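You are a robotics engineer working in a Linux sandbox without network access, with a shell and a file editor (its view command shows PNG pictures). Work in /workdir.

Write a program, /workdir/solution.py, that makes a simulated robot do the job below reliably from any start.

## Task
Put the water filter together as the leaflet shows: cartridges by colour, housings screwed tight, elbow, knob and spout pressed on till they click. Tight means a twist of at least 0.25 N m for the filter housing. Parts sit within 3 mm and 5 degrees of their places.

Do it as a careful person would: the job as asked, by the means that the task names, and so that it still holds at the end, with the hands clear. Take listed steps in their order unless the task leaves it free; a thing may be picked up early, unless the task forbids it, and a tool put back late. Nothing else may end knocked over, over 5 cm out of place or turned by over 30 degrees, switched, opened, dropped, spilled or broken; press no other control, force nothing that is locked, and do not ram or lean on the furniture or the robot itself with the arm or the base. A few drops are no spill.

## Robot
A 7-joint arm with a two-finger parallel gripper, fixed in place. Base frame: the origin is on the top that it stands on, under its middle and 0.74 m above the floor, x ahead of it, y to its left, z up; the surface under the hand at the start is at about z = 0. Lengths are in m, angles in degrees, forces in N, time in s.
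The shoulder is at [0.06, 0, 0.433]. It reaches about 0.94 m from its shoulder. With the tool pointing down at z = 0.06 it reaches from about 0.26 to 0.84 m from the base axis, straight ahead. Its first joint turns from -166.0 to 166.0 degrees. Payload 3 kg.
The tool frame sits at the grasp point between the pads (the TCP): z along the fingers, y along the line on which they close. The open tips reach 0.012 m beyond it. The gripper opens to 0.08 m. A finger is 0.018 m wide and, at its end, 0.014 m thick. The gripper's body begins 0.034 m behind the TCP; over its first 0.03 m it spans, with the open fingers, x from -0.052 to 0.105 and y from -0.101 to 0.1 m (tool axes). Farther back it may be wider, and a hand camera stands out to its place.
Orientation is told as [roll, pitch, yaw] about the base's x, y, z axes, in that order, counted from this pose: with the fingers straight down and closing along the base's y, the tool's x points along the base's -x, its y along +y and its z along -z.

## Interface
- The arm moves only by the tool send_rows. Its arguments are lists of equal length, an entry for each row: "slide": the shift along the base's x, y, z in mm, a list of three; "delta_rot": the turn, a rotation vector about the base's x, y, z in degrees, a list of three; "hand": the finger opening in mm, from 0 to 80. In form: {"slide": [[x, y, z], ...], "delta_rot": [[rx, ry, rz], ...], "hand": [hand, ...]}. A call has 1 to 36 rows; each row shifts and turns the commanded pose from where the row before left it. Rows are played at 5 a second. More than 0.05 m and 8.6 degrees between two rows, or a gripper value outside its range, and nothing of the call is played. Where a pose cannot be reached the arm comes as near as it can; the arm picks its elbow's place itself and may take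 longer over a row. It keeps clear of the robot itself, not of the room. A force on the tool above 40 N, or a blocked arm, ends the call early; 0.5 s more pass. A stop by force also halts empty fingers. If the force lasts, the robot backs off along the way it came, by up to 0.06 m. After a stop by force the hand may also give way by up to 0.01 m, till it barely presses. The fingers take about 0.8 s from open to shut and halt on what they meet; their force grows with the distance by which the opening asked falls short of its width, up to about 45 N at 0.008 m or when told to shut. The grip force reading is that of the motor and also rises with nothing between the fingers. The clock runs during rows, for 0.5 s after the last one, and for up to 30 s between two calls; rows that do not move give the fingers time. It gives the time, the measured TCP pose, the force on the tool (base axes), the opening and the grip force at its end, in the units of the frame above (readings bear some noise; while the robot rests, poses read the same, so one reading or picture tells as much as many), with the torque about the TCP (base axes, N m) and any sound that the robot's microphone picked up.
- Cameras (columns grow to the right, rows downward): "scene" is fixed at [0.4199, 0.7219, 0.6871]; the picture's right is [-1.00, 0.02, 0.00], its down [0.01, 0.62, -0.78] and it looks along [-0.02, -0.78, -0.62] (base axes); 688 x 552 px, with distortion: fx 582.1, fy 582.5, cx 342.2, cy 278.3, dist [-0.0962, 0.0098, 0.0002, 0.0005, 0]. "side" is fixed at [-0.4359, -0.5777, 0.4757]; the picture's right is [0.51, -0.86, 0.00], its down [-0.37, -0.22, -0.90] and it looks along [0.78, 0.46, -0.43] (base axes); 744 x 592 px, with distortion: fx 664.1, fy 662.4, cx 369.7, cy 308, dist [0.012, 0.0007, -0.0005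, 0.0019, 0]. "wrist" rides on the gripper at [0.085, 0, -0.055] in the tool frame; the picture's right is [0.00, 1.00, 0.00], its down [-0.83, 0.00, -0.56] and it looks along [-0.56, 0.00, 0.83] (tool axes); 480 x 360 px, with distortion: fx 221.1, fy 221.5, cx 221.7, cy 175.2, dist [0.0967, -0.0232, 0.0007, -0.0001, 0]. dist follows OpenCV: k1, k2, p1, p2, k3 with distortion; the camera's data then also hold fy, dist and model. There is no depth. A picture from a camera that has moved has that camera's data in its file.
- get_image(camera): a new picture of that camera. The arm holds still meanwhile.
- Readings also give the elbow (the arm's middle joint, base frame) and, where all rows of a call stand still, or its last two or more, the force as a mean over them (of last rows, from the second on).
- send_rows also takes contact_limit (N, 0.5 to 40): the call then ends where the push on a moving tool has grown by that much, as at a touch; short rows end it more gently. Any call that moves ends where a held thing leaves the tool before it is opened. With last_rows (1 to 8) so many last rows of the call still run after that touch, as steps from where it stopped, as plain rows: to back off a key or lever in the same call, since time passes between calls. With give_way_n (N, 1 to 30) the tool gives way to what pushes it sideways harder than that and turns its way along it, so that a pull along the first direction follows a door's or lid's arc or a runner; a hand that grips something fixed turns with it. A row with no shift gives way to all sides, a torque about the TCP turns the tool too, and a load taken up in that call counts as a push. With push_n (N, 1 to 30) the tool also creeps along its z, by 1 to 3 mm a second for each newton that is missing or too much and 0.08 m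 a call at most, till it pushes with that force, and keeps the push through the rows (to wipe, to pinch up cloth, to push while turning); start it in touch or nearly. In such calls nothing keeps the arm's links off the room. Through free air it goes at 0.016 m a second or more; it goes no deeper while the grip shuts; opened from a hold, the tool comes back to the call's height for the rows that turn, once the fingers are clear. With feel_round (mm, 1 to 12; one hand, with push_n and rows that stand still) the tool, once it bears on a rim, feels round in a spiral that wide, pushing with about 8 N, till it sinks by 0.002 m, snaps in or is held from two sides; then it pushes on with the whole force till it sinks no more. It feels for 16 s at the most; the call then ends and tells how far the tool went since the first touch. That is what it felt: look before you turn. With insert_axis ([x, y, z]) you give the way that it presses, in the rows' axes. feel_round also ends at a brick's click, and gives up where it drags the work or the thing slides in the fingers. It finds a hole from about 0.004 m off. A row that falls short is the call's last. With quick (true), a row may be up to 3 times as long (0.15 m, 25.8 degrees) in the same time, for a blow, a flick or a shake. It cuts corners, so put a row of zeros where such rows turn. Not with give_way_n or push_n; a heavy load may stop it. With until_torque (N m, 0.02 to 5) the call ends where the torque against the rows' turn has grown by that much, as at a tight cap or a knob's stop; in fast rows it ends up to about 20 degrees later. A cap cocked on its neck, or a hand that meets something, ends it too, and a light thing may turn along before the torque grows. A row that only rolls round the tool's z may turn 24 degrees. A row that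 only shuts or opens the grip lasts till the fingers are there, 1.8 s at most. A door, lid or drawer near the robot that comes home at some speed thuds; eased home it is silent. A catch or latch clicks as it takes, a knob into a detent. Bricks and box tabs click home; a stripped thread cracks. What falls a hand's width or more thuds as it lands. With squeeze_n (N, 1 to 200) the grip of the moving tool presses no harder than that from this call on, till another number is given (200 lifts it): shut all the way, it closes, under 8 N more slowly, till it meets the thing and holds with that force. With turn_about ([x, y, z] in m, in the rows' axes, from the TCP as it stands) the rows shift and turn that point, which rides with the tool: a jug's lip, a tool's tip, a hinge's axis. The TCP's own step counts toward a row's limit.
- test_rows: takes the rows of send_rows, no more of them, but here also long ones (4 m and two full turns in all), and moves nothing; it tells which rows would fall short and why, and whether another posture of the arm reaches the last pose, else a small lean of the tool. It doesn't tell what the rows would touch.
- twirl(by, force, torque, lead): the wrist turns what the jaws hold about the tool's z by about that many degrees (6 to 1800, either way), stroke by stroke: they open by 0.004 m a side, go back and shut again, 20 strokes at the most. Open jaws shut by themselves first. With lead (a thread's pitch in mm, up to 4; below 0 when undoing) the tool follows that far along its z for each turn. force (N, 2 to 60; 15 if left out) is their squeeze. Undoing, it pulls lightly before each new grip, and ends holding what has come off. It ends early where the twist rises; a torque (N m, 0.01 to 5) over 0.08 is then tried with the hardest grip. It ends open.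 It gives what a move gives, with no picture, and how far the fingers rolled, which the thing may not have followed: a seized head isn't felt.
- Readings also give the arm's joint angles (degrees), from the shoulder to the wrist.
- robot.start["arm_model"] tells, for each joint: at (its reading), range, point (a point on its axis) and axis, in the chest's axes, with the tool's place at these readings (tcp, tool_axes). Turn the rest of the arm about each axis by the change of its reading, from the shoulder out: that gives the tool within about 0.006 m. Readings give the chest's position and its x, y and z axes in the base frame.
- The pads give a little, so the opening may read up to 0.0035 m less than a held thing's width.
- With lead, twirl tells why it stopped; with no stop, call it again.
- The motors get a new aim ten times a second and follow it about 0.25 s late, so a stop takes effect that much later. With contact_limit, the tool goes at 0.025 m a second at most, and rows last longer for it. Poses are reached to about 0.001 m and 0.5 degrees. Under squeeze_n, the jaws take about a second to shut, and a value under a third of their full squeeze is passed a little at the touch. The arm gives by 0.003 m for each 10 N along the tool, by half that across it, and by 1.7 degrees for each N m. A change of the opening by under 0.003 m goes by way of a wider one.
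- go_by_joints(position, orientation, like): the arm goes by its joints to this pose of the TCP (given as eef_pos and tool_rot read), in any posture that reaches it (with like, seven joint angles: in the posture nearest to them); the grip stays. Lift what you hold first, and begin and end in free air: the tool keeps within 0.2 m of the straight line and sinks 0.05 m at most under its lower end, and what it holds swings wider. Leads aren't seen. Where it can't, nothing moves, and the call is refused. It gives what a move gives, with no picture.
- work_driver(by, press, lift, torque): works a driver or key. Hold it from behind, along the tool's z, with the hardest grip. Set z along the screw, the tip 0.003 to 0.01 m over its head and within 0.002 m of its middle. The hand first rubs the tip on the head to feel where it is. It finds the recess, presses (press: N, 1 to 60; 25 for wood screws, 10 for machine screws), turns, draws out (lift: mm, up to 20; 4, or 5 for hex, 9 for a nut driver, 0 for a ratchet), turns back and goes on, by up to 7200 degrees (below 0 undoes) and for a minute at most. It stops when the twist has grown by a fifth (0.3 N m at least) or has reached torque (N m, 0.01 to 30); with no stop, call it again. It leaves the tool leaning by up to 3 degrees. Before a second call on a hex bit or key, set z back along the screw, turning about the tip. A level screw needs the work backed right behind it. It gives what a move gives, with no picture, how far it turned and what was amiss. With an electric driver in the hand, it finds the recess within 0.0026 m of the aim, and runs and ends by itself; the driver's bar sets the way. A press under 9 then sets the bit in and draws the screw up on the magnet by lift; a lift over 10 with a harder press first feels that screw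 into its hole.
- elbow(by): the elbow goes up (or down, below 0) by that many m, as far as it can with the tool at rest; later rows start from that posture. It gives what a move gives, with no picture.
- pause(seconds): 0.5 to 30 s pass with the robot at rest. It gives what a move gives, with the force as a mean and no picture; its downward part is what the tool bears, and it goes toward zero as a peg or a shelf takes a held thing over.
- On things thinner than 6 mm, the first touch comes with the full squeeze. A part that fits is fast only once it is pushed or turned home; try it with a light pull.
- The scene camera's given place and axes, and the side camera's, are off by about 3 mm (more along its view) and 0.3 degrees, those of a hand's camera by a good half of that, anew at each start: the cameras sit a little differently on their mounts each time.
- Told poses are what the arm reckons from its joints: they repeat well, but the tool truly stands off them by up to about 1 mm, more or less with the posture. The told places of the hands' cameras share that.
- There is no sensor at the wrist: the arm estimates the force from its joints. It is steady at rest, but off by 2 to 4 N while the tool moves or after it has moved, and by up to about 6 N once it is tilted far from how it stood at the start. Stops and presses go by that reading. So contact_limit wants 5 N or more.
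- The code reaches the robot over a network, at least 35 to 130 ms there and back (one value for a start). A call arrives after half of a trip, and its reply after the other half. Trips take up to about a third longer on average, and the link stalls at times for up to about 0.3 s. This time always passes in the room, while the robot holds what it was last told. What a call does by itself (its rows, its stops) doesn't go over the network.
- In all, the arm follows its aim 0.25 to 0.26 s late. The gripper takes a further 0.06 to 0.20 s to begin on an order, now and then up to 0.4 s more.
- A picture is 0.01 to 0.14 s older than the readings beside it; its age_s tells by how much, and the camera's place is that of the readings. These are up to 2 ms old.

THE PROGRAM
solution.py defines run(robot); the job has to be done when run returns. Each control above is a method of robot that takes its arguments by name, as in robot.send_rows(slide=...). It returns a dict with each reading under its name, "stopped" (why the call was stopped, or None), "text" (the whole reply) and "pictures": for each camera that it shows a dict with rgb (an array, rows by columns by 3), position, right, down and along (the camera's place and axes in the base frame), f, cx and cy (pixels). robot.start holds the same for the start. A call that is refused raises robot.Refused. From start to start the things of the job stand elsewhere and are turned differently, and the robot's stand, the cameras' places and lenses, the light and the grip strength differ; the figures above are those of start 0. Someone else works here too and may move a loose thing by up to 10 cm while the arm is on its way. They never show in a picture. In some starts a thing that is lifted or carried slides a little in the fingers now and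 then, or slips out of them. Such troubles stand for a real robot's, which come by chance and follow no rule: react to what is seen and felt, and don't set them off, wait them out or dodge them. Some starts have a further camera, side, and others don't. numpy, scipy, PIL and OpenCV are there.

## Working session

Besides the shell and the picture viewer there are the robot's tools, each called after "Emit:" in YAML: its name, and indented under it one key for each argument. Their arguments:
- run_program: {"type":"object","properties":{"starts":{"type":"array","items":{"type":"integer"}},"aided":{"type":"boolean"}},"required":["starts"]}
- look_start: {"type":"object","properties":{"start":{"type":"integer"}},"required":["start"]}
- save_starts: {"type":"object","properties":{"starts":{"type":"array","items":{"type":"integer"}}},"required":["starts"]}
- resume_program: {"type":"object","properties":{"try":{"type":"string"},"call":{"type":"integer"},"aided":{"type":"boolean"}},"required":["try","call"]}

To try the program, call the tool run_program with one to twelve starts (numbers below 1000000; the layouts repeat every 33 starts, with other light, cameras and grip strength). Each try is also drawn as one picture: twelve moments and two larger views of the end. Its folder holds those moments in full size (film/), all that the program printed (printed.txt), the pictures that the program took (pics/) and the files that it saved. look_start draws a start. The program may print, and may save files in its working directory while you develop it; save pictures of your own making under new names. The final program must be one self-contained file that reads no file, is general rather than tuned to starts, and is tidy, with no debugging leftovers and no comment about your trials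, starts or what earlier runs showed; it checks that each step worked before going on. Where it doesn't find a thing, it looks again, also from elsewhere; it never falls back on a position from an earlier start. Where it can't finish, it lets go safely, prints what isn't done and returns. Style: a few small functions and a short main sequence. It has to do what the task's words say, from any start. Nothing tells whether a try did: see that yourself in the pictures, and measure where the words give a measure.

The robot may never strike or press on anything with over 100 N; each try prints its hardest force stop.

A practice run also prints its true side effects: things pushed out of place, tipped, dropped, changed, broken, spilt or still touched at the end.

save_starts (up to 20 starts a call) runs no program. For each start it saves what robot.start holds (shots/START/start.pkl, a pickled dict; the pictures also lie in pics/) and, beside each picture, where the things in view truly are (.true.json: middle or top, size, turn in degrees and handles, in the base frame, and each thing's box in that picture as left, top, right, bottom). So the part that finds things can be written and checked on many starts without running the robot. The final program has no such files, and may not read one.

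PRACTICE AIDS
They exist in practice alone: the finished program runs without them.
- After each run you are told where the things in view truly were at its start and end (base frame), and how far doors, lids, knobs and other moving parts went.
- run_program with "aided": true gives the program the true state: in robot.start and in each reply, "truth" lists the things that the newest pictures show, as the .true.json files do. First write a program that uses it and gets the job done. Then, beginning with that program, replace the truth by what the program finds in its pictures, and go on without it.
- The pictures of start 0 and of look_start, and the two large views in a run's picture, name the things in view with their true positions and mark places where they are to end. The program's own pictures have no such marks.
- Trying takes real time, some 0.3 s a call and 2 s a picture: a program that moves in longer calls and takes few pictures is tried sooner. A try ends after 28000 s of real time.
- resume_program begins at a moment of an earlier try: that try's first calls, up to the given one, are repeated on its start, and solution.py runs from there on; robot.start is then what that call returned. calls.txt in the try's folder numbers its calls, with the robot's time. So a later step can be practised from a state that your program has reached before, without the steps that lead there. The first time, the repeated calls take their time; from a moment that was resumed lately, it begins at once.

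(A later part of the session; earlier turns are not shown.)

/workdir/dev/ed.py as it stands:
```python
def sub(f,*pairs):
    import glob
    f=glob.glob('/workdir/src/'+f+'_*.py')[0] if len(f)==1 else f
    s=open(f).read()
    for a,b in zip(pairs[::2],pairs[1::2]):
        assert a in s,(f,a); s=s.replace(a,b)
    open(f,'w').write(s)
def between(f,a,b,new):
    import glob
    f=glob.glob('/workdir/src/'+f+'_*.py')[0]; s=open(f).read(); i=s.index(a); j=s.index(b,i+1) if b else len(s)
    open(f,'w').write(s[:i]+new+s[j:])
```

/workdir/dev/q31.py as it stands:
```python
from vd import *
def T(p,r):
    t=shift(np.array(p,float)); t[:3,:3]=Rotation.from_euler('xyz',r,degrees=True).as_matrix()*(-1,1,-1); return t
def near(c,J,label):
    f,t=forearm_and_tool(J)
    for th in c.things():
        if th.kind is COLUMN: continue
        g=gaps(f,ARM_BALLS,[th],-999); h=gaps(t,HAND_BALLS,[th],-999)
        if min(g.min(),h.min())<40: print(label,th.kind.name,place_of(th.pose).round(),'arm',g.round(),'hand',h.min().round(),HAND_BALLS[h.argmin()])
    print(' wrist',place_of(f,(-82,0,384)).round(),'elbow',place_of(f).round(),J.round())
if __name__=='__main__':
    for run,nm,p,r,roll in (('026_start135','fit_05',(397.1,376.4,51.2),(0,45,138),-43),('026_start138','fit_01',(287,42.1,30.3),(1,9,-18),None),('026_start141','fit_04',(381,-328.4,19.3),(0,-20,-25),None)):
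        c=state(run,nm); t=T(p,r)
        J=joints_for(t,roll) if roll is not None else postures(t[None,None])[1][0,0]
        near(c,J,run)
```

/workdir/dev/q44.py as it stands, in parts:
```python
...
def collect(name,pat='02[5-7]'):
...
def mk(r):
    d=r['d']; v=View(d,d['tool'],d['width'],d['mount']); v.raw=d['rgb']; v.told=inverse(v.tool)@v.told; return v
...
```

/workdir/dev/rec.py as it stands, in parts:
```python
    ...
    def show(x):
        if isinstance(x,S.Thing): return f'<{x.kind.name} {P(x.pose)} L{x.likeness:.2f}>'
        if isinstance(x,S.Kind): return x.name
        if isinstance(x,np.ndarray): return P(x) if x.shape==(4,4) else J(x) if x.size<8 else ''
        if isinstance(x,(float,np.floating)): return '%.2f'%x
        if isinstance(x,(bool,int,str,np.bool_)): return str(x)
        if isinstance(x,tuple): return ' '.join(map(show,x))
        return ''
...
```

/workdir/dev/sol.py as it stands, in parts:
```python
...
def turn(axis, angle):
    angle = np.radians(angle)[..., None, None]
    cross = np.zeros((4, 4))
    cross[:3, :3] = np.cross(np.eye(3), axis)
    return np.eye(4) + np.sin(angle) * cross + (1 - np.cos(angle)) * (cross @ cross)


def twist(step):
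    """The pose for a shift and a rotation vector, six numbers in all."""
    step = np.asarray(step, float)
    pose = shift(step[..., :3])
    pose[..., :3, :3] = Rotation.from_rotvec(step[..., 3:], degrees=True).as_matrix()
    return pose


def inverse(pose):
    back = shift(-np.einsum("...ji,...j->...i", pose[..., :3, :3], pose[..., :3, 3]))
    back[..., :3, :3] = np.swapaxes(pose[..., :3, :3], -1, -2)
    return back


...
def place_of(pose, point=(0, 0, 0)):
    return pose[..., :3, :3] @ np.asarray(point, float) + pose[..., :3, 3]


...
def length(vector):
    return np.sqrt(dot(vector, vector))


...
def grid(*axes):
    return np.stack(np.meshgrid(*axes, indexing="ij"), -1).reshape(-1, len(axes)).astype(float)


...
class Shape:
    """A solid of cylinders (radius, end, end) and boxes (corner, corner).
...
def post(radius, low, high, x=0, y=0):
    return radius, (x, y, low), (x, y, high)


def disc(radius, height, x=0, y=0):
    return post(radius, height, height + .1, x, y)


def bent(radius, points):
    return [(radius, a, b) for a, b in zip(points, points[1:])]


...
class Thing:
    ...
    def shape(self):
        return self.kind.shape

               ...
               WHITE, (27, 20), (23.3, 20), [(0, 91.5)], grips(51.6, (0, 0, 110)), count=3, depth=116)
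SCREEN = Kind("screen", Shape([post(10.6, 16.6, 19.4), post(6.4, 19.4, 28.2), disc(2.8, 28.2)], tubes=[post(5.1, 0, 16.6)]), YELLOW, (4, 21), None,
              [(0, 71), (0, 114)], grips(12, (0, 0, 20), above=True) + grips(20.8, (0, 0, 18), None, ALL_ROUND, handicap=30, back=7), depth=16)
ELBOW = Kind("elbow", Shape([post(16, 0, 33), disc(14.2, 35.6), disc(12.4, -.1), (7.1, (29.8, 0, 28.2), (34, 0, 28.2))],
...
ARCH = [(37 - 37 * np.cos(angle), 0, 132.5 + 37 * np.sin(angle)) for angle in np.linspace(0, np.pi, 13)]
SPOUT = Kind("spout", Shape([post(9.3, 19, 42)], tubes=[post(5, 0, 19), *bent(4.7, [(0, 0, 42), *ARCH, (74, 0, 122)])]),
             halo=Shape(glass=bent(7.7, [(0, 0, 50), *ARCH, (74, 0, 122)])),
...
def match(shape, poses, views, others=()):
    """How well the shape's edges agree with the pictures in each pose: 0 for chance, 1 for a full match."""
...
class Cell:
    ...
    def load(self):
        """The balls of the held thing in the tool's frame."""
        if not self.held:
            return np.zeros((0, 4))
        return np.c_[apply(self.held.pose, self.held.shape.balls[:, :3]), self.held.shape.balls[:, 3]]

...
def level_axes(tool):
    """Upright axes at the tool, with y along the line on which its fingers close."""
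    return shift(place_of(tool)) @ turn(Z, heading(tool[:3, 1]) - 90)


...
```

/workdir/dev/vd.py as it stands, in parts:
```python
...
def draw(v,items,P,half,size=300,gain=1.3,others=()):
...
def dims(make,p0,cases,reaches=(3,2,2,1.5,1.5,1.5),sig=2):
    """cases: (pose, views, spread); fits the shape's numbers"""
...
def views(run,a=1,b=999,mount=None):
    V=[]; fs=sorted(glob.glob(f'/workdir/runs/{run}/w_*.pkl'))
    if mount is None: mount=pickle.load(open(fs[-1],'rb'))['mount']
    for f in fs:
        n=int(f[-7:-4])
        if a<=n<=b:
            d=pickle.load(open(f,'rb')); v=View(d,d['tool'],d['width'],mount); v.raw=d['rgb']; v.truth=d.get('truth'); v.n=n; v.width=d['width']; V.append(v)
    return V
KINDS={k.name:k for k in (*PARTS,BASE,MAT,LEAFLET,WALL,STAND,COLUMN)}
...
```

View /workdir/tmp/a.png

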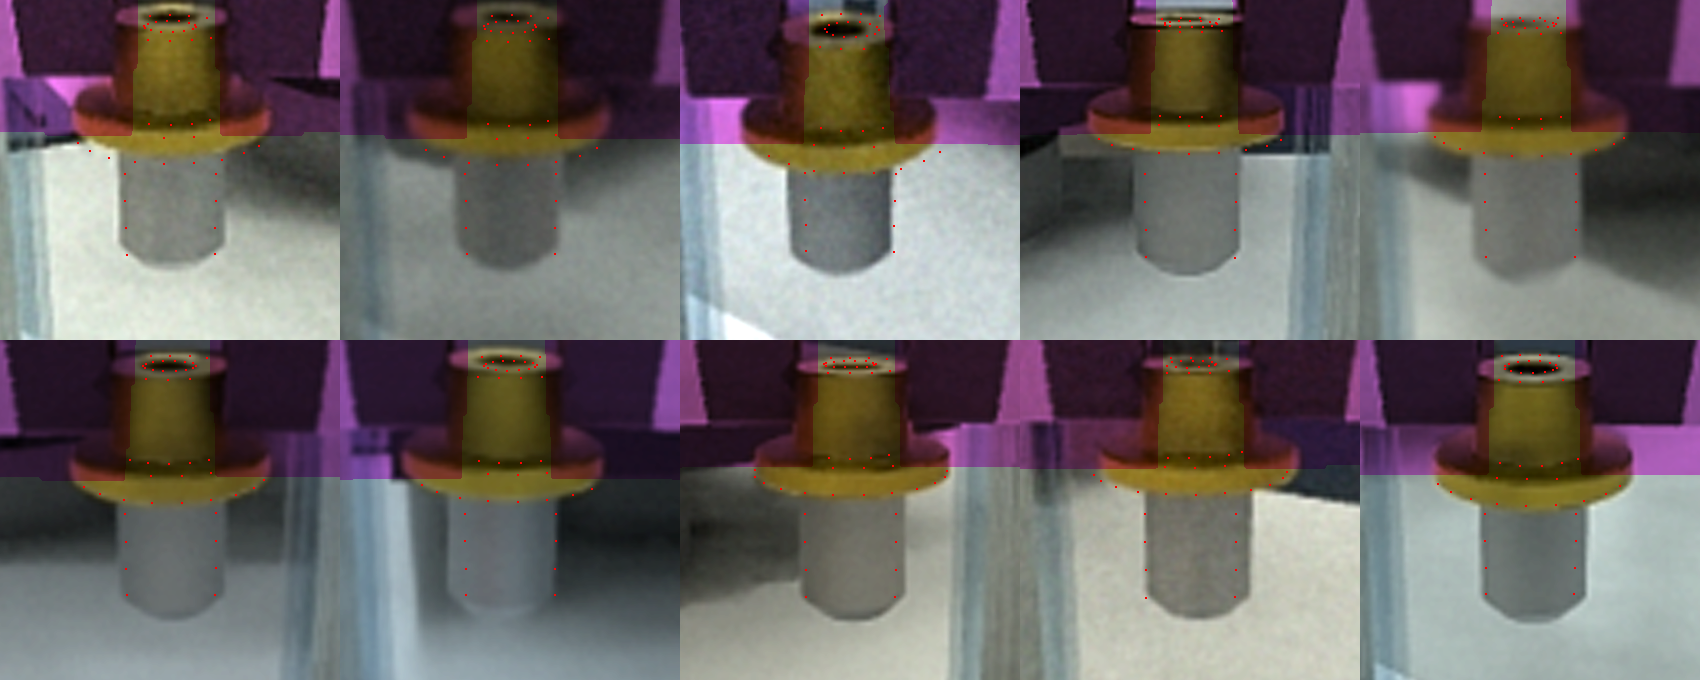

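```bash
cd /workdir/dev; cat > q45.py <<'E'
from q44 import *
data=pickle.load(open('/workdir/tmp/screens.pkl','rb'))
def make(rf,z1,z2,rb,zt,rh,rp,rt,z0): return Shape([post(rf, z1, z2), post(rb, z2, zt), disc(rh, zt), disc(rt,z0)], tubes=[post(rp, 1.6, z1)])
cases=[]
for e in data:
    if all(r['t'] and r['t']['tilt']<=1 for r in e['recs'][:1]) and abs(e['recs'][0]['held'][2]-place_of(e['taken'])[2])<2:
        cases.append((e['taken'],[mk(e['recs'][0])],(.3,.6,.3,.5,.5,0)))
print(len(cases))
p,poses=dims(make,dict(rf=11.1,z1=16.6,z2=19.4,rb=6.4,zt=28.2,rh=2.8,rp=5.8,rt=4.5,z0=0),cases)
S=make(**p); ims=[draw(c[1][0],[(S,P)],place_of(P,(0,0,12)),19,300,1.5) for c,P in list(zip(cases,poses))[-6:]]
print(np.mean([place_of(P-c[0]) for c,P in zip(cases,poses)],0))
data=pickle.load(open('/workdir/tmp/spouts.pkl','rb'))
def make(rc,z1,z2,rp,rs,rt,z0): return Shape([post(rc, z1, z2),disc(rt,z0)], tubes=[post(rp, 1, z1),post(rs,z2,125)])
cases=[(e['taken'],[mk(e['recs'][0])],(1,1,.5,.5,.5,0)) for e in data if e['ok']]
p,poses=dims(make,dict(rc=9.3,z1=19,z2=42,rp=5.6,rs=4.7,rt=5,z0=0),cases)
S=make(**p); ims+=[draw(c[1][0],[(S,P)],place_of(P,(0,0,22)),26,300,1.5) for c,P in list(zip(cases,poses))[::2][:12]]
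show(ims,6)
E
OMP_NUM_THREADS=1 timeout 280 python3 q45.py
```

```text
21
{'rf': 10.7, 'z1': 16.6, 'z2': 19.5, 'rb': 6.2, 'zt': 28.3, 'rh': 2.9, 'rp': 6.0, 'rt': 4.0, 'z0': 0.5} res 0.27 1002
[0.   0.27 0.03]
{'rc': 9.2, 'z1': 19.4, 'z2': 40.8, 'rp': 6.0, 'rs': 4.7, 'rt': 5.9, 'z0': 0.9} res 0.26 2204
```

View /workdir/tmp/a.png

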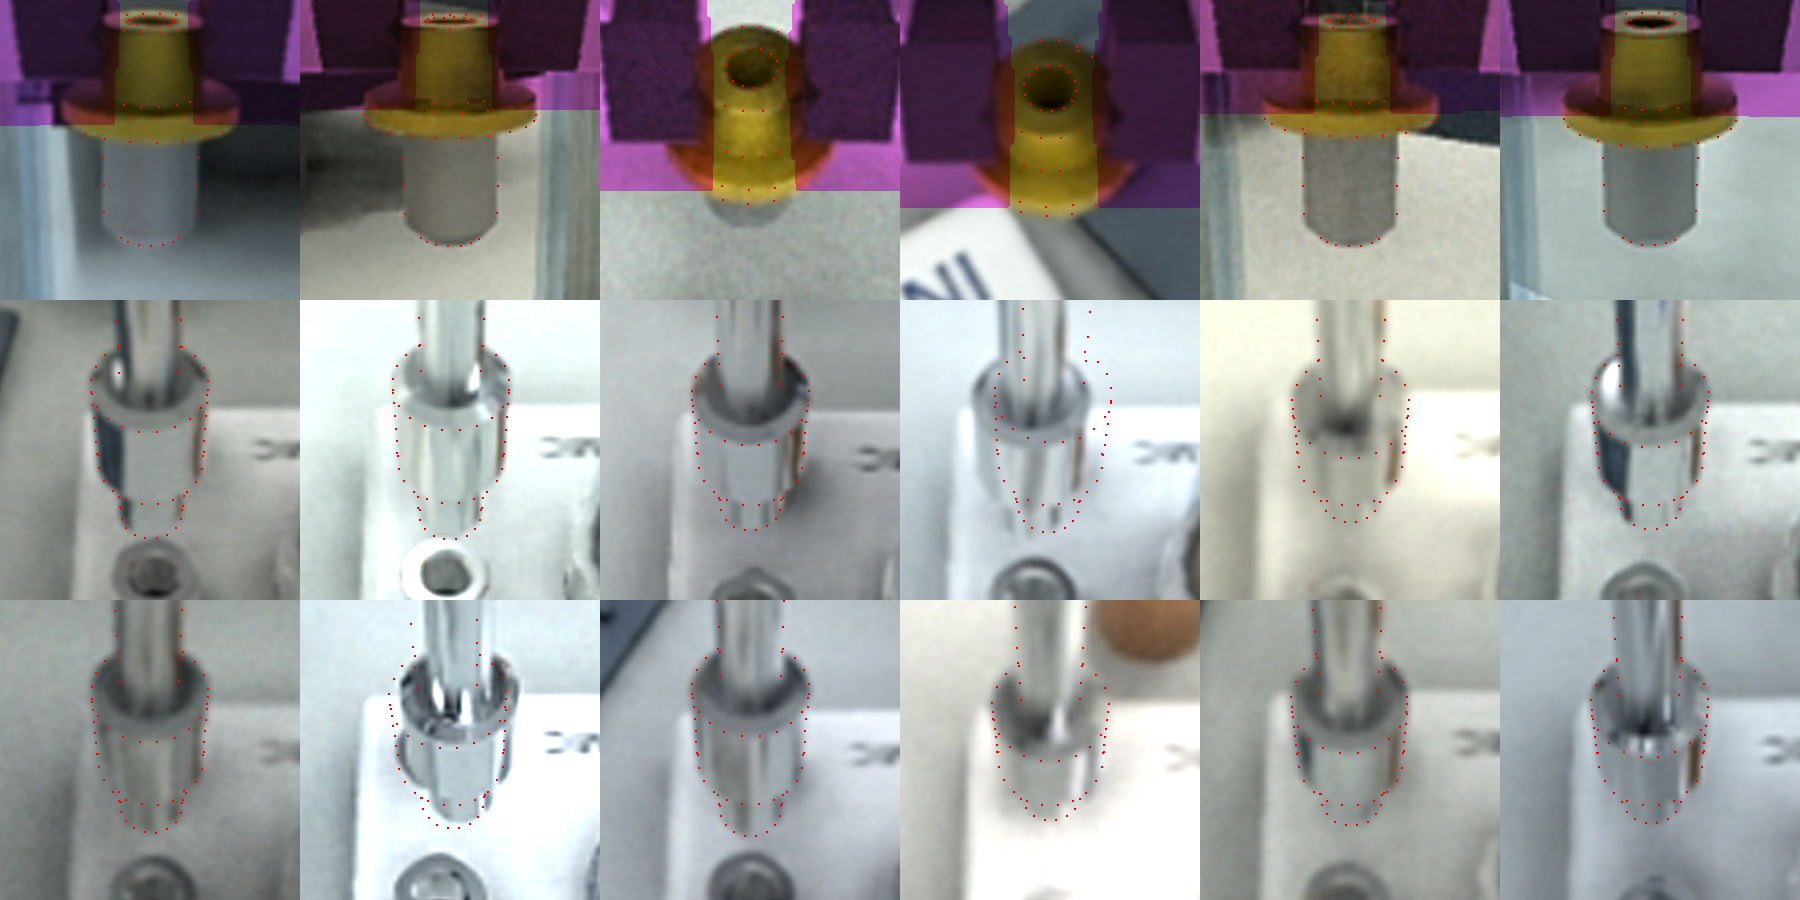

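```bash
cd /workdir/runs; r=027_start151; grep -nE "TROUBLE|>> (fit|pick|set_in|set_down|survey|find_base|make_room)|TRUE" $r/log.txt | cut -c1-260 | sed -n 1,45p; a=$(grep -n "pick  <black" $r/log.txt | head -1 | cut -d: -f1); sed -n "$a,+36p" $r/log.txt | sed 's/: F changed.*//' | cut -c1-150
```

```text
37:  34.8 >> find_base   -> <base 320.5 -92.0 -0.0 lean 0.0 yaw -139.6 L0.59> (3s)
106: 127.4 >> survey  ->  (54s)
122: 157.2 >> pick  <base 321.6 -90.3 -0.2 lean 0.0 yaw -139.6 L0.59> -0.5 14.0 48.4 lean 10.0 yaw -180.0 45.60 -20.0 10.9 -3.3 165.2 -44.9 11.8 -19.0  ->  (1s)
138: 175.1 >> make_room  ->  (8s)
161: 206.6 >> pick  <seal 88.8 -203.4 16.1 lean 0.0 yaw -3.1 L0.67> -22.0 -14.4 12.3 lean 30.0 yaw -60.0 4.60 -69.9 19.2 -9.6 158.8 -9.8 31.5 -7.0  ->  (1s)
182: 220.9 >> set_in  -86.0 14.0 32.0 lean 0.0 yaw 0.0 -> <seal 425.6 -57.6 54.0 lean 0.3 yaw 52.3 L0.00> (1s)
221: 259.5 >> fit  seal -86.0 14.0 32.0 lean 0.0 yaw 0.0 ->  (13s)
222: 259.5    TRUE lter base 374 -127 32 sing seal 426 -57 34
248: 297.3 >> pick  <seal 145.5 -271.9 16.5 lean 0.1 yaw 8.4 L0.65> 23.2 12.2 11.7 lean 20.0 yaw -240.0 4.60 -69.4 18.3 3.0 156.6 -14.1 25.2 -181.0  ->  (1s)
269: 311.6 >> set_in  0.0 14.0 32.0 lean 0.0 yaw 0.0 -> <seal 385.3 -133.4 51.9 lean 0.3 yaw 32.0 L0.00> (1s)
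309: 345.3 >> fit  seal 0.0 14.0 32.0 lean 0.0 yaw 0.0 ->  (14s)
310: 345.3    TRUE lter base 373 -128 32 sing seal 426 -58 34 sing seal 385 -135 34
331: 369.9 >> pick  <seal 203.8 -340.6 16.2 lean 0.1 yaw -6.5 L0.67> 21.3 15.4 12.4 lean 40.0 yaw -50.0 4.60 -63.1 38.4 1.9 118.5 -4.7 63.1 -1.0  ->  (1s)
352: 382.2 >> set_in  86.0 14.0 32.0 lean 0.0 yaw 0.0 -> <seal 345.8 -209.9 51.6 lean 0.5 yaw 32.4 L0.00> (1s)
392: 418.1 >> fit  seal 86.0 14.0 32.0 lean 0.0 yaw 0.0 ->  (11s)
393: 418.1    TRUE lter base 373 -128 32 sing seal 426 -58 34 sing seal 385 -135 34 sing seal 345 -211 34
412: 439.4 >> pick  <white cartridge 510.6 70.5 -0.0 lean 0.0 yaw -2.3 L0.58> -0.8 0.0 80.9 lean 15.0 yaw 0.0 39.50 23.9 16.9 -11.6 156.7 4.5 -7.8 11.0  ->  (1s)
433: 456.5 >> set_in  -86.0 14.0 48.0 lean 0.0 yaw 0.0 -> <white cartridge 425.7 -59.0 48.7 lean 0.4 yaw -197.8 L0.00> (1s)
444: 463.7 >> fit  white cartridge -86.0 14.0 48.0 lean 0.0 yaw 0.0 ->  (5s)
445: 463.7    TRUE lter base 373 -128 32 sing seal 426 -58 34 cartridge 426 -59 96 sing seal 385 -135 34 sing seal 345 -211 34
465: 484.5 >> pick  <black cartridge 543.7 -36.4 -0.3 lean 0.3 yaw 0.3 L0.85> 0.1 0.2 81.0 lean 5.0 yaw 60.0 39.50 -1.3 20.4 -1.9 137.3 -9.1 24.8 -55.0  ->  (1s)
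589: 594.0 TROUBLE the black cartridge does not go in
707: 710.8 TROUBLE the black cartridge does not go in
826: 829.4 TROUBLE the black cartridge does not go in
943: 945.6 TROUBLE the black cartridge does not go in
1062:1066.9 TROUBLE the black cartridge does not go in
1180:1184.0 TROUBLE the black cartridge does not go in
1199:1202.6 >> set_down   -> <black cartridge 543.5 -36.1 0.7 lean 0.2 yaw -259.8 L0.00> (1s)
1246:1244.5 >> pick  <black cartridge 543.5 -36.1 -0.2 lean 0.3 yaw 3.7 L0.84> 1.0 0.8 80.7 lean 25.0 yaw 40.0 39.50 16.7 30.5 -13.6 119.9 -11.5 50.5 -31.0  ->  (1s)
1267:1258.9 >> set_in  0.0 14.0 48.0 lean 0.0 yaw 0.0 -> <black cartridge 385.2 -135.0 48.4 lean 0.1 yaw -107.5 L0.00> (1s)
1277:1265.5 >> fit  black cartridge 0.0 14.0 48.0 lean 0.0 yaw 0.0 ->  (6s)
1278:1265.5    TRUE lter base 373 -128 32 sing seal 426 -58 34 cartridge 426 -59 96 sing seal 385 -135 34 cartridge 385 -134 96 sing seal 345 -211 34
1301:1296.7 >> pick  <orange cartridge 313.9 89.2 0.1 lean 0.1 yaw 1.1 L0.79> 1.0 0.0 80.8 lean 20.0 yaw 0.0 39.50 26.8 5.9 -10.0 160.6 11.6 33.5 5.0  ->  (1s)
1322:1313.1 >> set_in  86.0 14.0 48.0 lean 0.0 yaw 0.0 -> <orange cartridge 345.0 -210.1 48.7 lean 0.3 yaw -67.5 L0.00> (1s)
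1332:1319.8 >> fit  orange cartridge 86.0 14.0 48.0 lean 0.0 yaw 0.0 ->  (6s)
1333:1319.8    TRUE lter base 373 -128 32 sing seal 426 -58 34 cartridge 426 -59 96 sing seal 385 -135 34 cartridge 385 -134 96 sing seal 345 -211 34 cartridge 345 -210 96
1357:1351.5 >> pick  <stopper 261.5 -411.1 0.6 lean 1.2 yaw 37.9 L0.68> 0.5 -0.1 28.2 lean 10.0 yaw -10.0 13.40 -39.4 27.7 -19.1 143.2 -5.3 10.3 -79.0  ->  (1s)
1377:1364.3 >> set_in  -86.0 14.0 133.5 lean 0.0 yaw 0.0 -> <stopper 425.5 -58.3 133.5 lean 0.1 yaw 2.2 L0.00> (1s)
1387:1371.4 >> fit  stopper -86.0 14.0 133.5 lean 0.0 yaw 0.0 ->  (8s)
1388:1371.4    TRUE lter base 373 -128 32 sing seal 426 -58 34 cartridge 425 -59 96 sing seal 385 -135 34 cartridge 385 -134 96 sing seal 345 -211 34 cartridge 345 -210 96 e stopper 426 -59 146
1409:1395.9 >> pick  <stopper 108.1 -535.9 -0.3 lean 0.0 yaw -14.9 L0.66> -0.0 -0.8 28.8 lean 15.0 yaw 90.0 13.40 -93.2 39.4 6.6 111.2 0.3 43.9 -163.0  ->  (1s)
1430:1409.6 >> set_in  0.0 14.0 133.5 lean 0.0 yaw 0.0 -> <stopper 385.0 -135.1 134.9 lean 0.2 yaw 32.4 L0.00> (1s)
1440:1416.8 >> fit  stopper 0.0 14.0 133.5 lean 0.0 yaw 0.0 ->  (8s)
1441:1416.8    TRUE lter base 373 -128 32 sing seal 426 -58 34 cartridge 425 -59 96 e stopper 385 -135 146 sing seal 385 -135 34 cartridge 385 -134 96 sing seal 345 -211 34 cartridge 345 -210 96 e stopper 426 -59 146
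1463:1445.1 >> pick  <stopper 390.1 -521.2 -0.4 lean 0.0 yaw 5.8 L0.61> -1.9 0.0 29.9 lean 40.0 yaw -180.0 13.40 -115.1 58.3 45.1 118.0 10.9 15.4 77.0  ->  (1s)
 484.5 >> pick  <black cartridge 543.7 -36.4 -0.3 lean 0.3 yaw 0.3 L0.85> 0.1 0.2 81.0 lean 5.0 yaw 60.0 39.50 -1.3 20.4 -1.9 137.3 -9.1 24.8 -55.0  -
 486.5 #321 go_b dq 0 | p 452.3 -164.8 292.9 r -1 6 21 F 0 1 -1 w 38.4
 487.6 #322 go_b dq 0 | p 390.0 -132.3 226.1 r 0 5 22 F 0 0 -0 w 38.4
 487.6 #324 view 84
 487.6 >> refit_base   ->  (0s)
 487.6    base 371.9 -127.5 -0.1 lean 0.0 yaw -117.9
 487.6 >> refit_held   ->  (0s)
 487.6    held -4.0 -0.2 82.4 lean 386.9 -133.5 143.7 lean 2.6 yaw -37.9
 489.2 #325 send -6.1 -1.8 -67.7 n4 | p 383.8 -134.8 159.5 r -0 3 22 F -2 -1 4 w 38.4
 489.2 #326 view 85
 489.2 >> refit_base   ->  (0s)
 489.2    base 372.3 -127.4 -0.1 lean 0.0 yaw -117.9
 489.2 >> refit_held   ->  (0s)
 489.2    held -2.5 0.3 82.8 lean 382.3 -135.3 76.7 lean 1.3 yaw -37.9
 490.1 #327 send 0.6 0.7 -5.7 n1 | p 384.1 -134.4 153.6 r -0 2 22 F -1 -1 -1 w 38.4
 491.1 #328 send 0.3 0.6 -3.8 n2 | p 385.0 -133.3 149.7 r -1 1 22 F 0 -3 1 w 38.4
 492.4 #329 send -1.1 -0.1 -19.9 n10 | p 385.4 -133.4 146.3 r -0 1 22 F 0 -0 1 w 38.4 stopped in row 4
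 493.2 #330 send 0.0 0.0 12.0 n1 | p 384.6 -133.0 158.3 r -0 1 22 F 2 -1 -1 w 38.4
 493.2 #331 view 86
 493.2 >> refit_base   ->  (0s)
 493.2    base 372.4 -127.5 -0.1 lean 0.0 yaw -117.9
 493.2 >> refit_held   ->  (0s)
 493.2    held -2.9 0.3 82.9 lean 385.7 -133.0 75.4 lean 0.7 yaw -37.9
 494.1 #332 send 0.0 -1.0 -4.9 n1 | p 385.0 -133.9 153.6 r -0 2 22 F 2 0 -1 w 38.4
 495.2 #333 send -0.8 -0.6 -4.2 n3 | p 384.5 -134.1 149.2 r 0 2 22 F 2 1 -1 w 38.4
 496.5 #334 send -0.2 -0.4 -19.3 n10 | p 384.3 -134.9 146.1 r 0 2 22 F 2 1 2 w 38.4 stopped in row 4
 497.3 #335 send 0.0 0.0 12.0 n1 | p 383.5 -134.6 158.3 r -0 1 22 F 2 1 -1 w 38.4
 498.0 #336 send -1.0 -0.3 -5.2 n1 | p 383.5 -134.9 152.8 r -0 2 22 F 2 1 0 w 38.4
 499.0 #337 send -0.7 -0.1 -3.7 n2 | p 382.7 -135.3 149.9 r -0 2 22 F 3 1 0 w 38.4
 500.7 #338 send -0.0 0.2 -20.0 n11 | p 383.4 -135.1 146.4 r -0 2 22 F 1 1 2 w 38.4 stopped in row 6
 501.5 #339 send 0.0 0.0 12.0 n1 | p 381.8 -135.3 158.2 r -0 2 22 F 3 1 1 w 38.4
 502.2 #340 send 5.0 2.2 -4.8 n1 | p 386.7 -133.2 153.4 r -0 3 22 F -1 -1 0 w 38.4
 503.4 #341 send 1.2 0.2 -4.0 n3 | p 388.0 -133.1 149.2 r 0 3 22 F -1 -0 -0 w 38.4
 504.7 #342 send -0.1 0.0 -19.3 n10 | p 388.3 -133.0 147.0 r -0 2 22 F 1 -0 0 w 38.4 stopped in row 4
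 505.4 #343 send 0.0 0.0 12.0 n1 | p 388.3 -133.1 158.3 r 0 2 22 F -0 -0 0 w 38.4
 506.2 #344 send -2.9 -2.8 -4.3 n1 | p 385.6 -134.7 154.4 r -0 2 22 F 2 2 1 w 38.4
 507.3 #345 send -0.7 -1.2 -4.4 n3 | p 385.2 -135.2 149.9 r -0 2 22 F 2 4 2 w 38.4
```

```bash
cd /workdir/runs; r=027_start151; sed -n "501,612p" $r/log.txt | grep -E "stopped in|>>|TROUBLE|held|view|REF" | sed 's/: F changed.*//' | cut -c1-130 | head -40;  cd ../dev; cat > q46.py <<'E'
from q44 import *
ims=[]
for v in views('027_start151',84,88):
    print(v.n,place_of(v.tool),[(np.array(t['centre'])*1000,t['tilt'],t['foot_top_z']) for t in v.truth if 'black' in t['name'] or 'carbon' in t['name']])
    ims.append(cv2.convertScaleAbs(v.raw,alpha=1.4))
show(ims[:3],3)
E
OMP_NUM_THREADS=1 timeout 100 python3 q46.py
```

```text
 509.0 #346 send 0.0 -0.8 -20.0 n11 | p 385.2 -135.9 146.1 r -0 2 22 F -1 5 4 w 38.4 stopped in row 5
 513.3 #350 send -0.7 2.0 -20.1 n11 | p 384.6 -132.3 146.7 r -1 2 22 F 1 -3 0 w 38.4 stopped in row 5
 517.4 #354 send 0.2 -0.3 -19.8 n10 | p 380.7 -136.4 147.0 r 0 2 22 F 2 1 1 w 38.4 stopped in row 5
 521.1 #358 send -0.5 0.3 -20.7 n11 | p 390.1 -132.8 147.2 r -0 2 22 F -0 -0 0 w 38.4 stopped in row 4
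 521.9 #360 view 87
 521.9 >> refit_base   ->  (0s)
 521.9 >> refit_held   ->  (0s)
 521.9    held -3.3 0.3 84.4 lean 390.5 -131.6 74.6 lean 0.1 yaw -37.9
 525.8 #363 send 0.5 0.4 -20.2 n11 | p 384.4 -134.9 146.1 r -0 2 22 F 0 0 2 w 38.4 stopped in row 6
 530.1 #367 send 0.7 0.3 -17.1 n9 | p 382.7 -134.4 146.4 r -1 2 22 F 2 0 1 w 38.4 stopped in row 5
 534.3 #371 send -0.0 0.5 -18.2 n10 | p 388.4 -132.8 146.7 r -0 2 22 F 0 1 -0 w 38.4 stopped in row 5
 538.7 #375 send 0.0 -0.6 -18.7 n10 | p 384.7 -135.9 146.2 r 0 2 22 F -0 2 8 w 38.4 stopped in row 6
 543.1 #379 send -0.4 2.2 -18.5 n10 | p 384.1 -132.5 146.5 r -1 2 22 F 3 -2 2 w 38.4 stopped in row 6
 547.1 #383 send 0.5 -0.2 -17.8 n9 | p 380.4 -136.8 146.8 r 0 2 22 F 3 1 1 w 38.4 stopped in row 5
 551.1 #387 send -0.9 -0.4 -18.1 n10 | p 389.6 -132.4 147.1 r -0 2 22 F -1 -1 1 w 38.4 stopped in row 4
 555.4 #391 send 0.3 -0.7 -17.9 n9 | p 383.4 -136.7 146.4 r 0 2 22 F -1 0 4 w 38.4 stopped in row 5
 559.8 #395 send -1.4 1.6 -19.1 n10 | p 383.1 -132.7 146.7 r -1 2 22 F 1 -3 0 w 38.4 stopped in row 6
 563.7 #399 send -0.0 -1.0 -17.8 n9 | p 388.7 -135.3 146.6 r 1 2 22 F 1 3 0 w 38.4 stopped in row 3
 567.8 #403 send -1.2 1.7 -19.3 n10 | p 385.7 -132.0 146.5 r -1 2 22 F 2 -2 -0 w 38.4 stopped in row 4
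 571.8 #407 send 0.5 -1.1 -18.4 n10 | p 381.0 -138.5 146.8 r 1 2 22 F 0 1 2 w 38.4 stopped in row 5
 576.2 #411 send -1.1 1.4 -19.5 n10 | p 380.4 -133.6 147.0 r -1 2 22 F 3 -3 -0 w 38.4 stopped in row 6
 580.4 #415 send 0.5 -0.8 -18.7 n10 | p 390.9 -134.7 146.9 r 1 2 22 F 0 0 -0 w 38.4 stopped in row 5
 584.8 #419 send -1.1 1.6 -19.3 n10 | p 387.2 -131.0 146.8 r -1 2 22 F 2 -3 -2 w 38.4 stopped in row 6
 589.0 #423 send -0.3 -0.7 -18.8 n10 | p 392.5 -132.1 147.4 r 0 2 22 F -0 -1 3 w 38.4 stopped in row 5
 593.2 #427 send 0.2 0.1 -19.9 n10 | p 377.6 -136.9 147.4 r -0 2 22 F 1 -1 0 w 38.4 stopped in row 5
 594.0 TROUBLE the black cartridge does not go in
 600.4 #434 view 88
 600.4 >> refit_held   ->  (0s)
 600.4    held -6.0 0.3 83.3 lean 547.8 -39.8 98.6 lean 2.2 yaw -99.7
 601.9 #436 view 89
 601.9 >> refit_held   ->  (0s)
 601.9    held -6.0 -0.3 83.5 lean 543.2 -36.5 25.4 lean 0.6 yaw -99.6
 605.3 #439 send 0.3 -0.1 -20.9 n11 | p 543.7 -36.8 98.8 r 0 4 -40 F -0 2 0 w 38.4 stopped in row 5
 606.0 #441 view 90
 606.0 >> refit_held   ->  (0s)
 606.0    held -4.3 -0.9 82.0 lean 542.0 -36.0 28.1 lean 1.2 yaw -99.6
 609.6 #444 send 0.7 0.7 -20.6 n11 | p 544.0 -36.3 98.6 r 0 3 -40 F 0 -1 0 w 38.4 stopped in row 5
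84 [ 390.  -132.3  226.1] [(array([ 391., -132.,  176.]), 1, [0.128, 0.224])]
85 [ 383.8 -134.8  159.5] [(array([ 385., -134.,  109.]), 2, [0.061, 0.158])]
86 [ 384.6 -133.   158.3] [(array([ 385., -134.,  108.]), 1, [0.06, 0.156])]
87 [ 389.9 -131.7  159.1] [(array([ 388., -133.,  109.]), 3, [0.06, 0.158])]
88 [545.3 -37.7 182.1] [(array([549., -41., 132.]), 5, [0.083, 0.182])]
```

View /workdir/tmp/a.png

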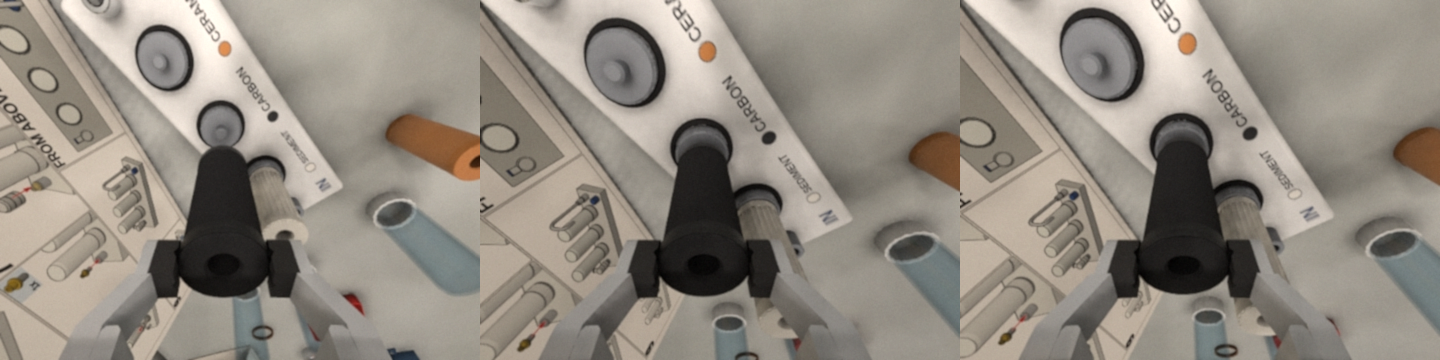

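```bash
cd /workdir/dev; cat > q47.py <<'E'
from q44 import *
NAMES={'seal':'seal','white cartridge':'cartridge','black cartridge':'cartridge','orange cartridge':'cartridge','stopper':'stopper','housing':'housing','screen':'screen','elbow':'elbow','spout':'spout','knob':'knob'}
out=[]
for name,key in NAMES.items():
    k=KINDS[name]; data=collect(name,'02[57]'); n=0
    for j,e in enumerate(data):
        for r in e['recs']:
            p=place_of(r['d']['tool']@e['taken'],k.shape.middle*Z)
            ts=[t for t in r['d']['truth'] or () if key in t['name'] and 'seal' not in t['name'] or key=='seal'==t['name'][-4:]]
            r['t']=min(ts,key=lambda t:length(np.array(t['centre'])*1000-p),default=None)
            if r['t'] and length(np.array(r['t']['centre'])*1000-p)>50: r['t']=None
            r['dz']=r['t'] and r['t']['centre'][2]*1000-p[2]
        e['recs']=e['recs'][:4]; e['name']=name
        dz=[r['dz'] for r in e['recs'] if r['t']]
        e['dz']=dz
    med=np.median([d for e in data for d in e['dz']] or [0])
    odd=[e for e in data if e['dz'] and (np.abs(np.array(e['dz'])-med).max()>2.5 or max(r['t']['tilt'] for r in e['recs'] if r['t'])>5)]
    print(name,len(data),'med dz %.1f'%med,[(e['run'][-3:],np.round(np.array(e['dz'])-med).astype(int).tolist(),[r['t']['tilt'] for r in e['recs'] if r['t']]) for e in odd])
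    keep=odd+[e for e in data if not any(e is o for o in odd)][::max(1,len(data)//(5 if key=='cartridge' else 12))]
    for e in keep: e['med']=med; e['odd']=any(e is o for o in odd)
    out+=keep
pickle.dump(out,open('/workdir/tmp/helds.pkl','wb')); print(len(out))
E
OMP_NUM_THREADS=1 timeout 280 python3 q47.py
```

```text
seal 72 med dz 0.6 [('111', [-19, -5], [35, 6]), ('120', [0, 0], [1, 7]), ('128', [-5, -6], [9, 4]), ('128', [1, -1], [3, 7]), ('129', [-3, -4], [5, 2]), ('152', [1, 0], [4, 6]), ('152', [2, 2], [3, 6]), ('153', [-5, -4], [2, 6]), ('154', [1, 0], [4, 10]), ('155', [-1, -1], [8, 1]), ('155', [0, 0], [1, 6]), ('157', [0, 0], [3, 7]), ('157', [-1, -3], [0, 8])]
white cartridge 29 med dz 0.2 []
black cartridge 26 med dz 0.1 [('120', [2, 3], [0, 0]), ('128', [-11, -12, -12], [0, 2, 5]), ('151', [-18, -18, -18, -18], [1, 2, 1, 3])]
orange cartridge 23 med dz 0.3 []
stopper 74 med dz 0.4 [('104', [-1, 0], [180, 180]), ('109', [-4, -5], [1, 3]), ('119', [-4, -4], [0, 1]), ('120', [1, 2], [6, 4]), ('122', [-3, -4], [4, 3]), ('155', [-1, -5], [1, 2])]
housing 74 med dz 1.4 [('120', [2, 3], [0, 1]), ('120', [3, 3], [0, 1]), ('151', [-12, -12, -12, -12], [0, 3, 2, 3])]
screen 22 med dz 0.2 [('147', [0, 1, 0, 5], [1, 6, 1, 52])]
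elbow 29 med dz 0.5 [('120', [2, 2], [2, 6]), ('120', [1, 1], [5, 6]), ('120', [1, 1], [6, 7]), ('131', [0, 1, 0, 0], [1, 5, 5, 6]), ('155', [-5, -5], [1, 1]), ('157', [-10, -10, -9], [14, 14, 9])]
spout 22 med dz 3.1 [('154', [1, 1, 0, -2], [1, 1, 2, 12]), ('155', [-5, -2, -4, -5], [5, 1, 3, 5])]
knob 20 med dz 1.0 []
158
```

```bash
cd /workdir/dev; python3 - <<'E'
from ed import *
sub('b','''Shape([post(10.6, 16.6, 19.4), post(6.4, 19.4, 28.2), disc(2.8, 28.2)], tubes=[post(5.1, 0, 16.6)]), YELLOW, (4, 21), None,
              [(0, 71)''','''Shape([post(10.7, 16.6, 19.5), post(6.2, 19.5, 28.3), disc(2.9, 28.3), disc(4, .4)], tubes=[post(6, 1.6, 16.6)]),
              YELLOW, (4, 21), None, [(0, 71)''',
'''Shape([post(9.3, 19, 42)], tubes=[post(5, 0, 19), *bent(4.7, [(0, 0, 42), *ARCH''','''Shape([post(9.2, 19.4, 40.8), disc(5.9, .8)], tubes=[post(6, 0, 19.4), *bent(4.7, [(0, 0, 41), *ARCH''')
E
cat > q48.py <<'E'
from q44 import *
data=pickle.load(open('/workdir/tmp/helds.pkl','rb'))
def centred(e):
    t=e['taken'].copy(); k=KINDS[e['name']]
    up=t[:3,2]; t=turn(X,np.degrees(np.arctan2(up[1],-up[2]))*-1)@t if abs(up[2])>.3 else t
    if k is SEAL: t[1,3]=np.sign(t[1,3])*SEAL_RADIUS
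    elif k is ELBOW and abs(t[1,3])>4: t[1,3]=np.sign(t[1,3])*9
    else: t[1,3]=0
    return t
S=grid([0],[0],np.arange(-24,5),[0],np.r_[-60:-20:5,-20:21,25:61:5],[0])
if __name__=='__main__':
  part=int(sys.argv[1]); res=[]
  for e in data[part::2]:
    k=KINDS[e['name']]; t=centred(e); V=[mk(r) for r in e['recs']]
    sc=[]
    for i,(v,r) in enumerate(zip(V,e['recs'])):
        axes=inverse(v.tool)@level_axes(v.tool); poses=axes@twist(S)@inverse(axes)@t
        sc.append((match(k.shape,poses,V[max(0,i-2):i+1]).astype(np.float32),match(k.shape,poses,[v]).astype(np.float32) if i else None))
    res.append(sc)
  pickle.dump(res,open(f'/workdir/tmp/sc{part}.pkl','wb'))
E
time (for p in 0 1; do OMP_NUM_THREADS=1 timeout 550 python3 q48.py $p & done; wait)
```

```text
real	0m24.984s
user	0m46.760s
sys	0m0.777s
```

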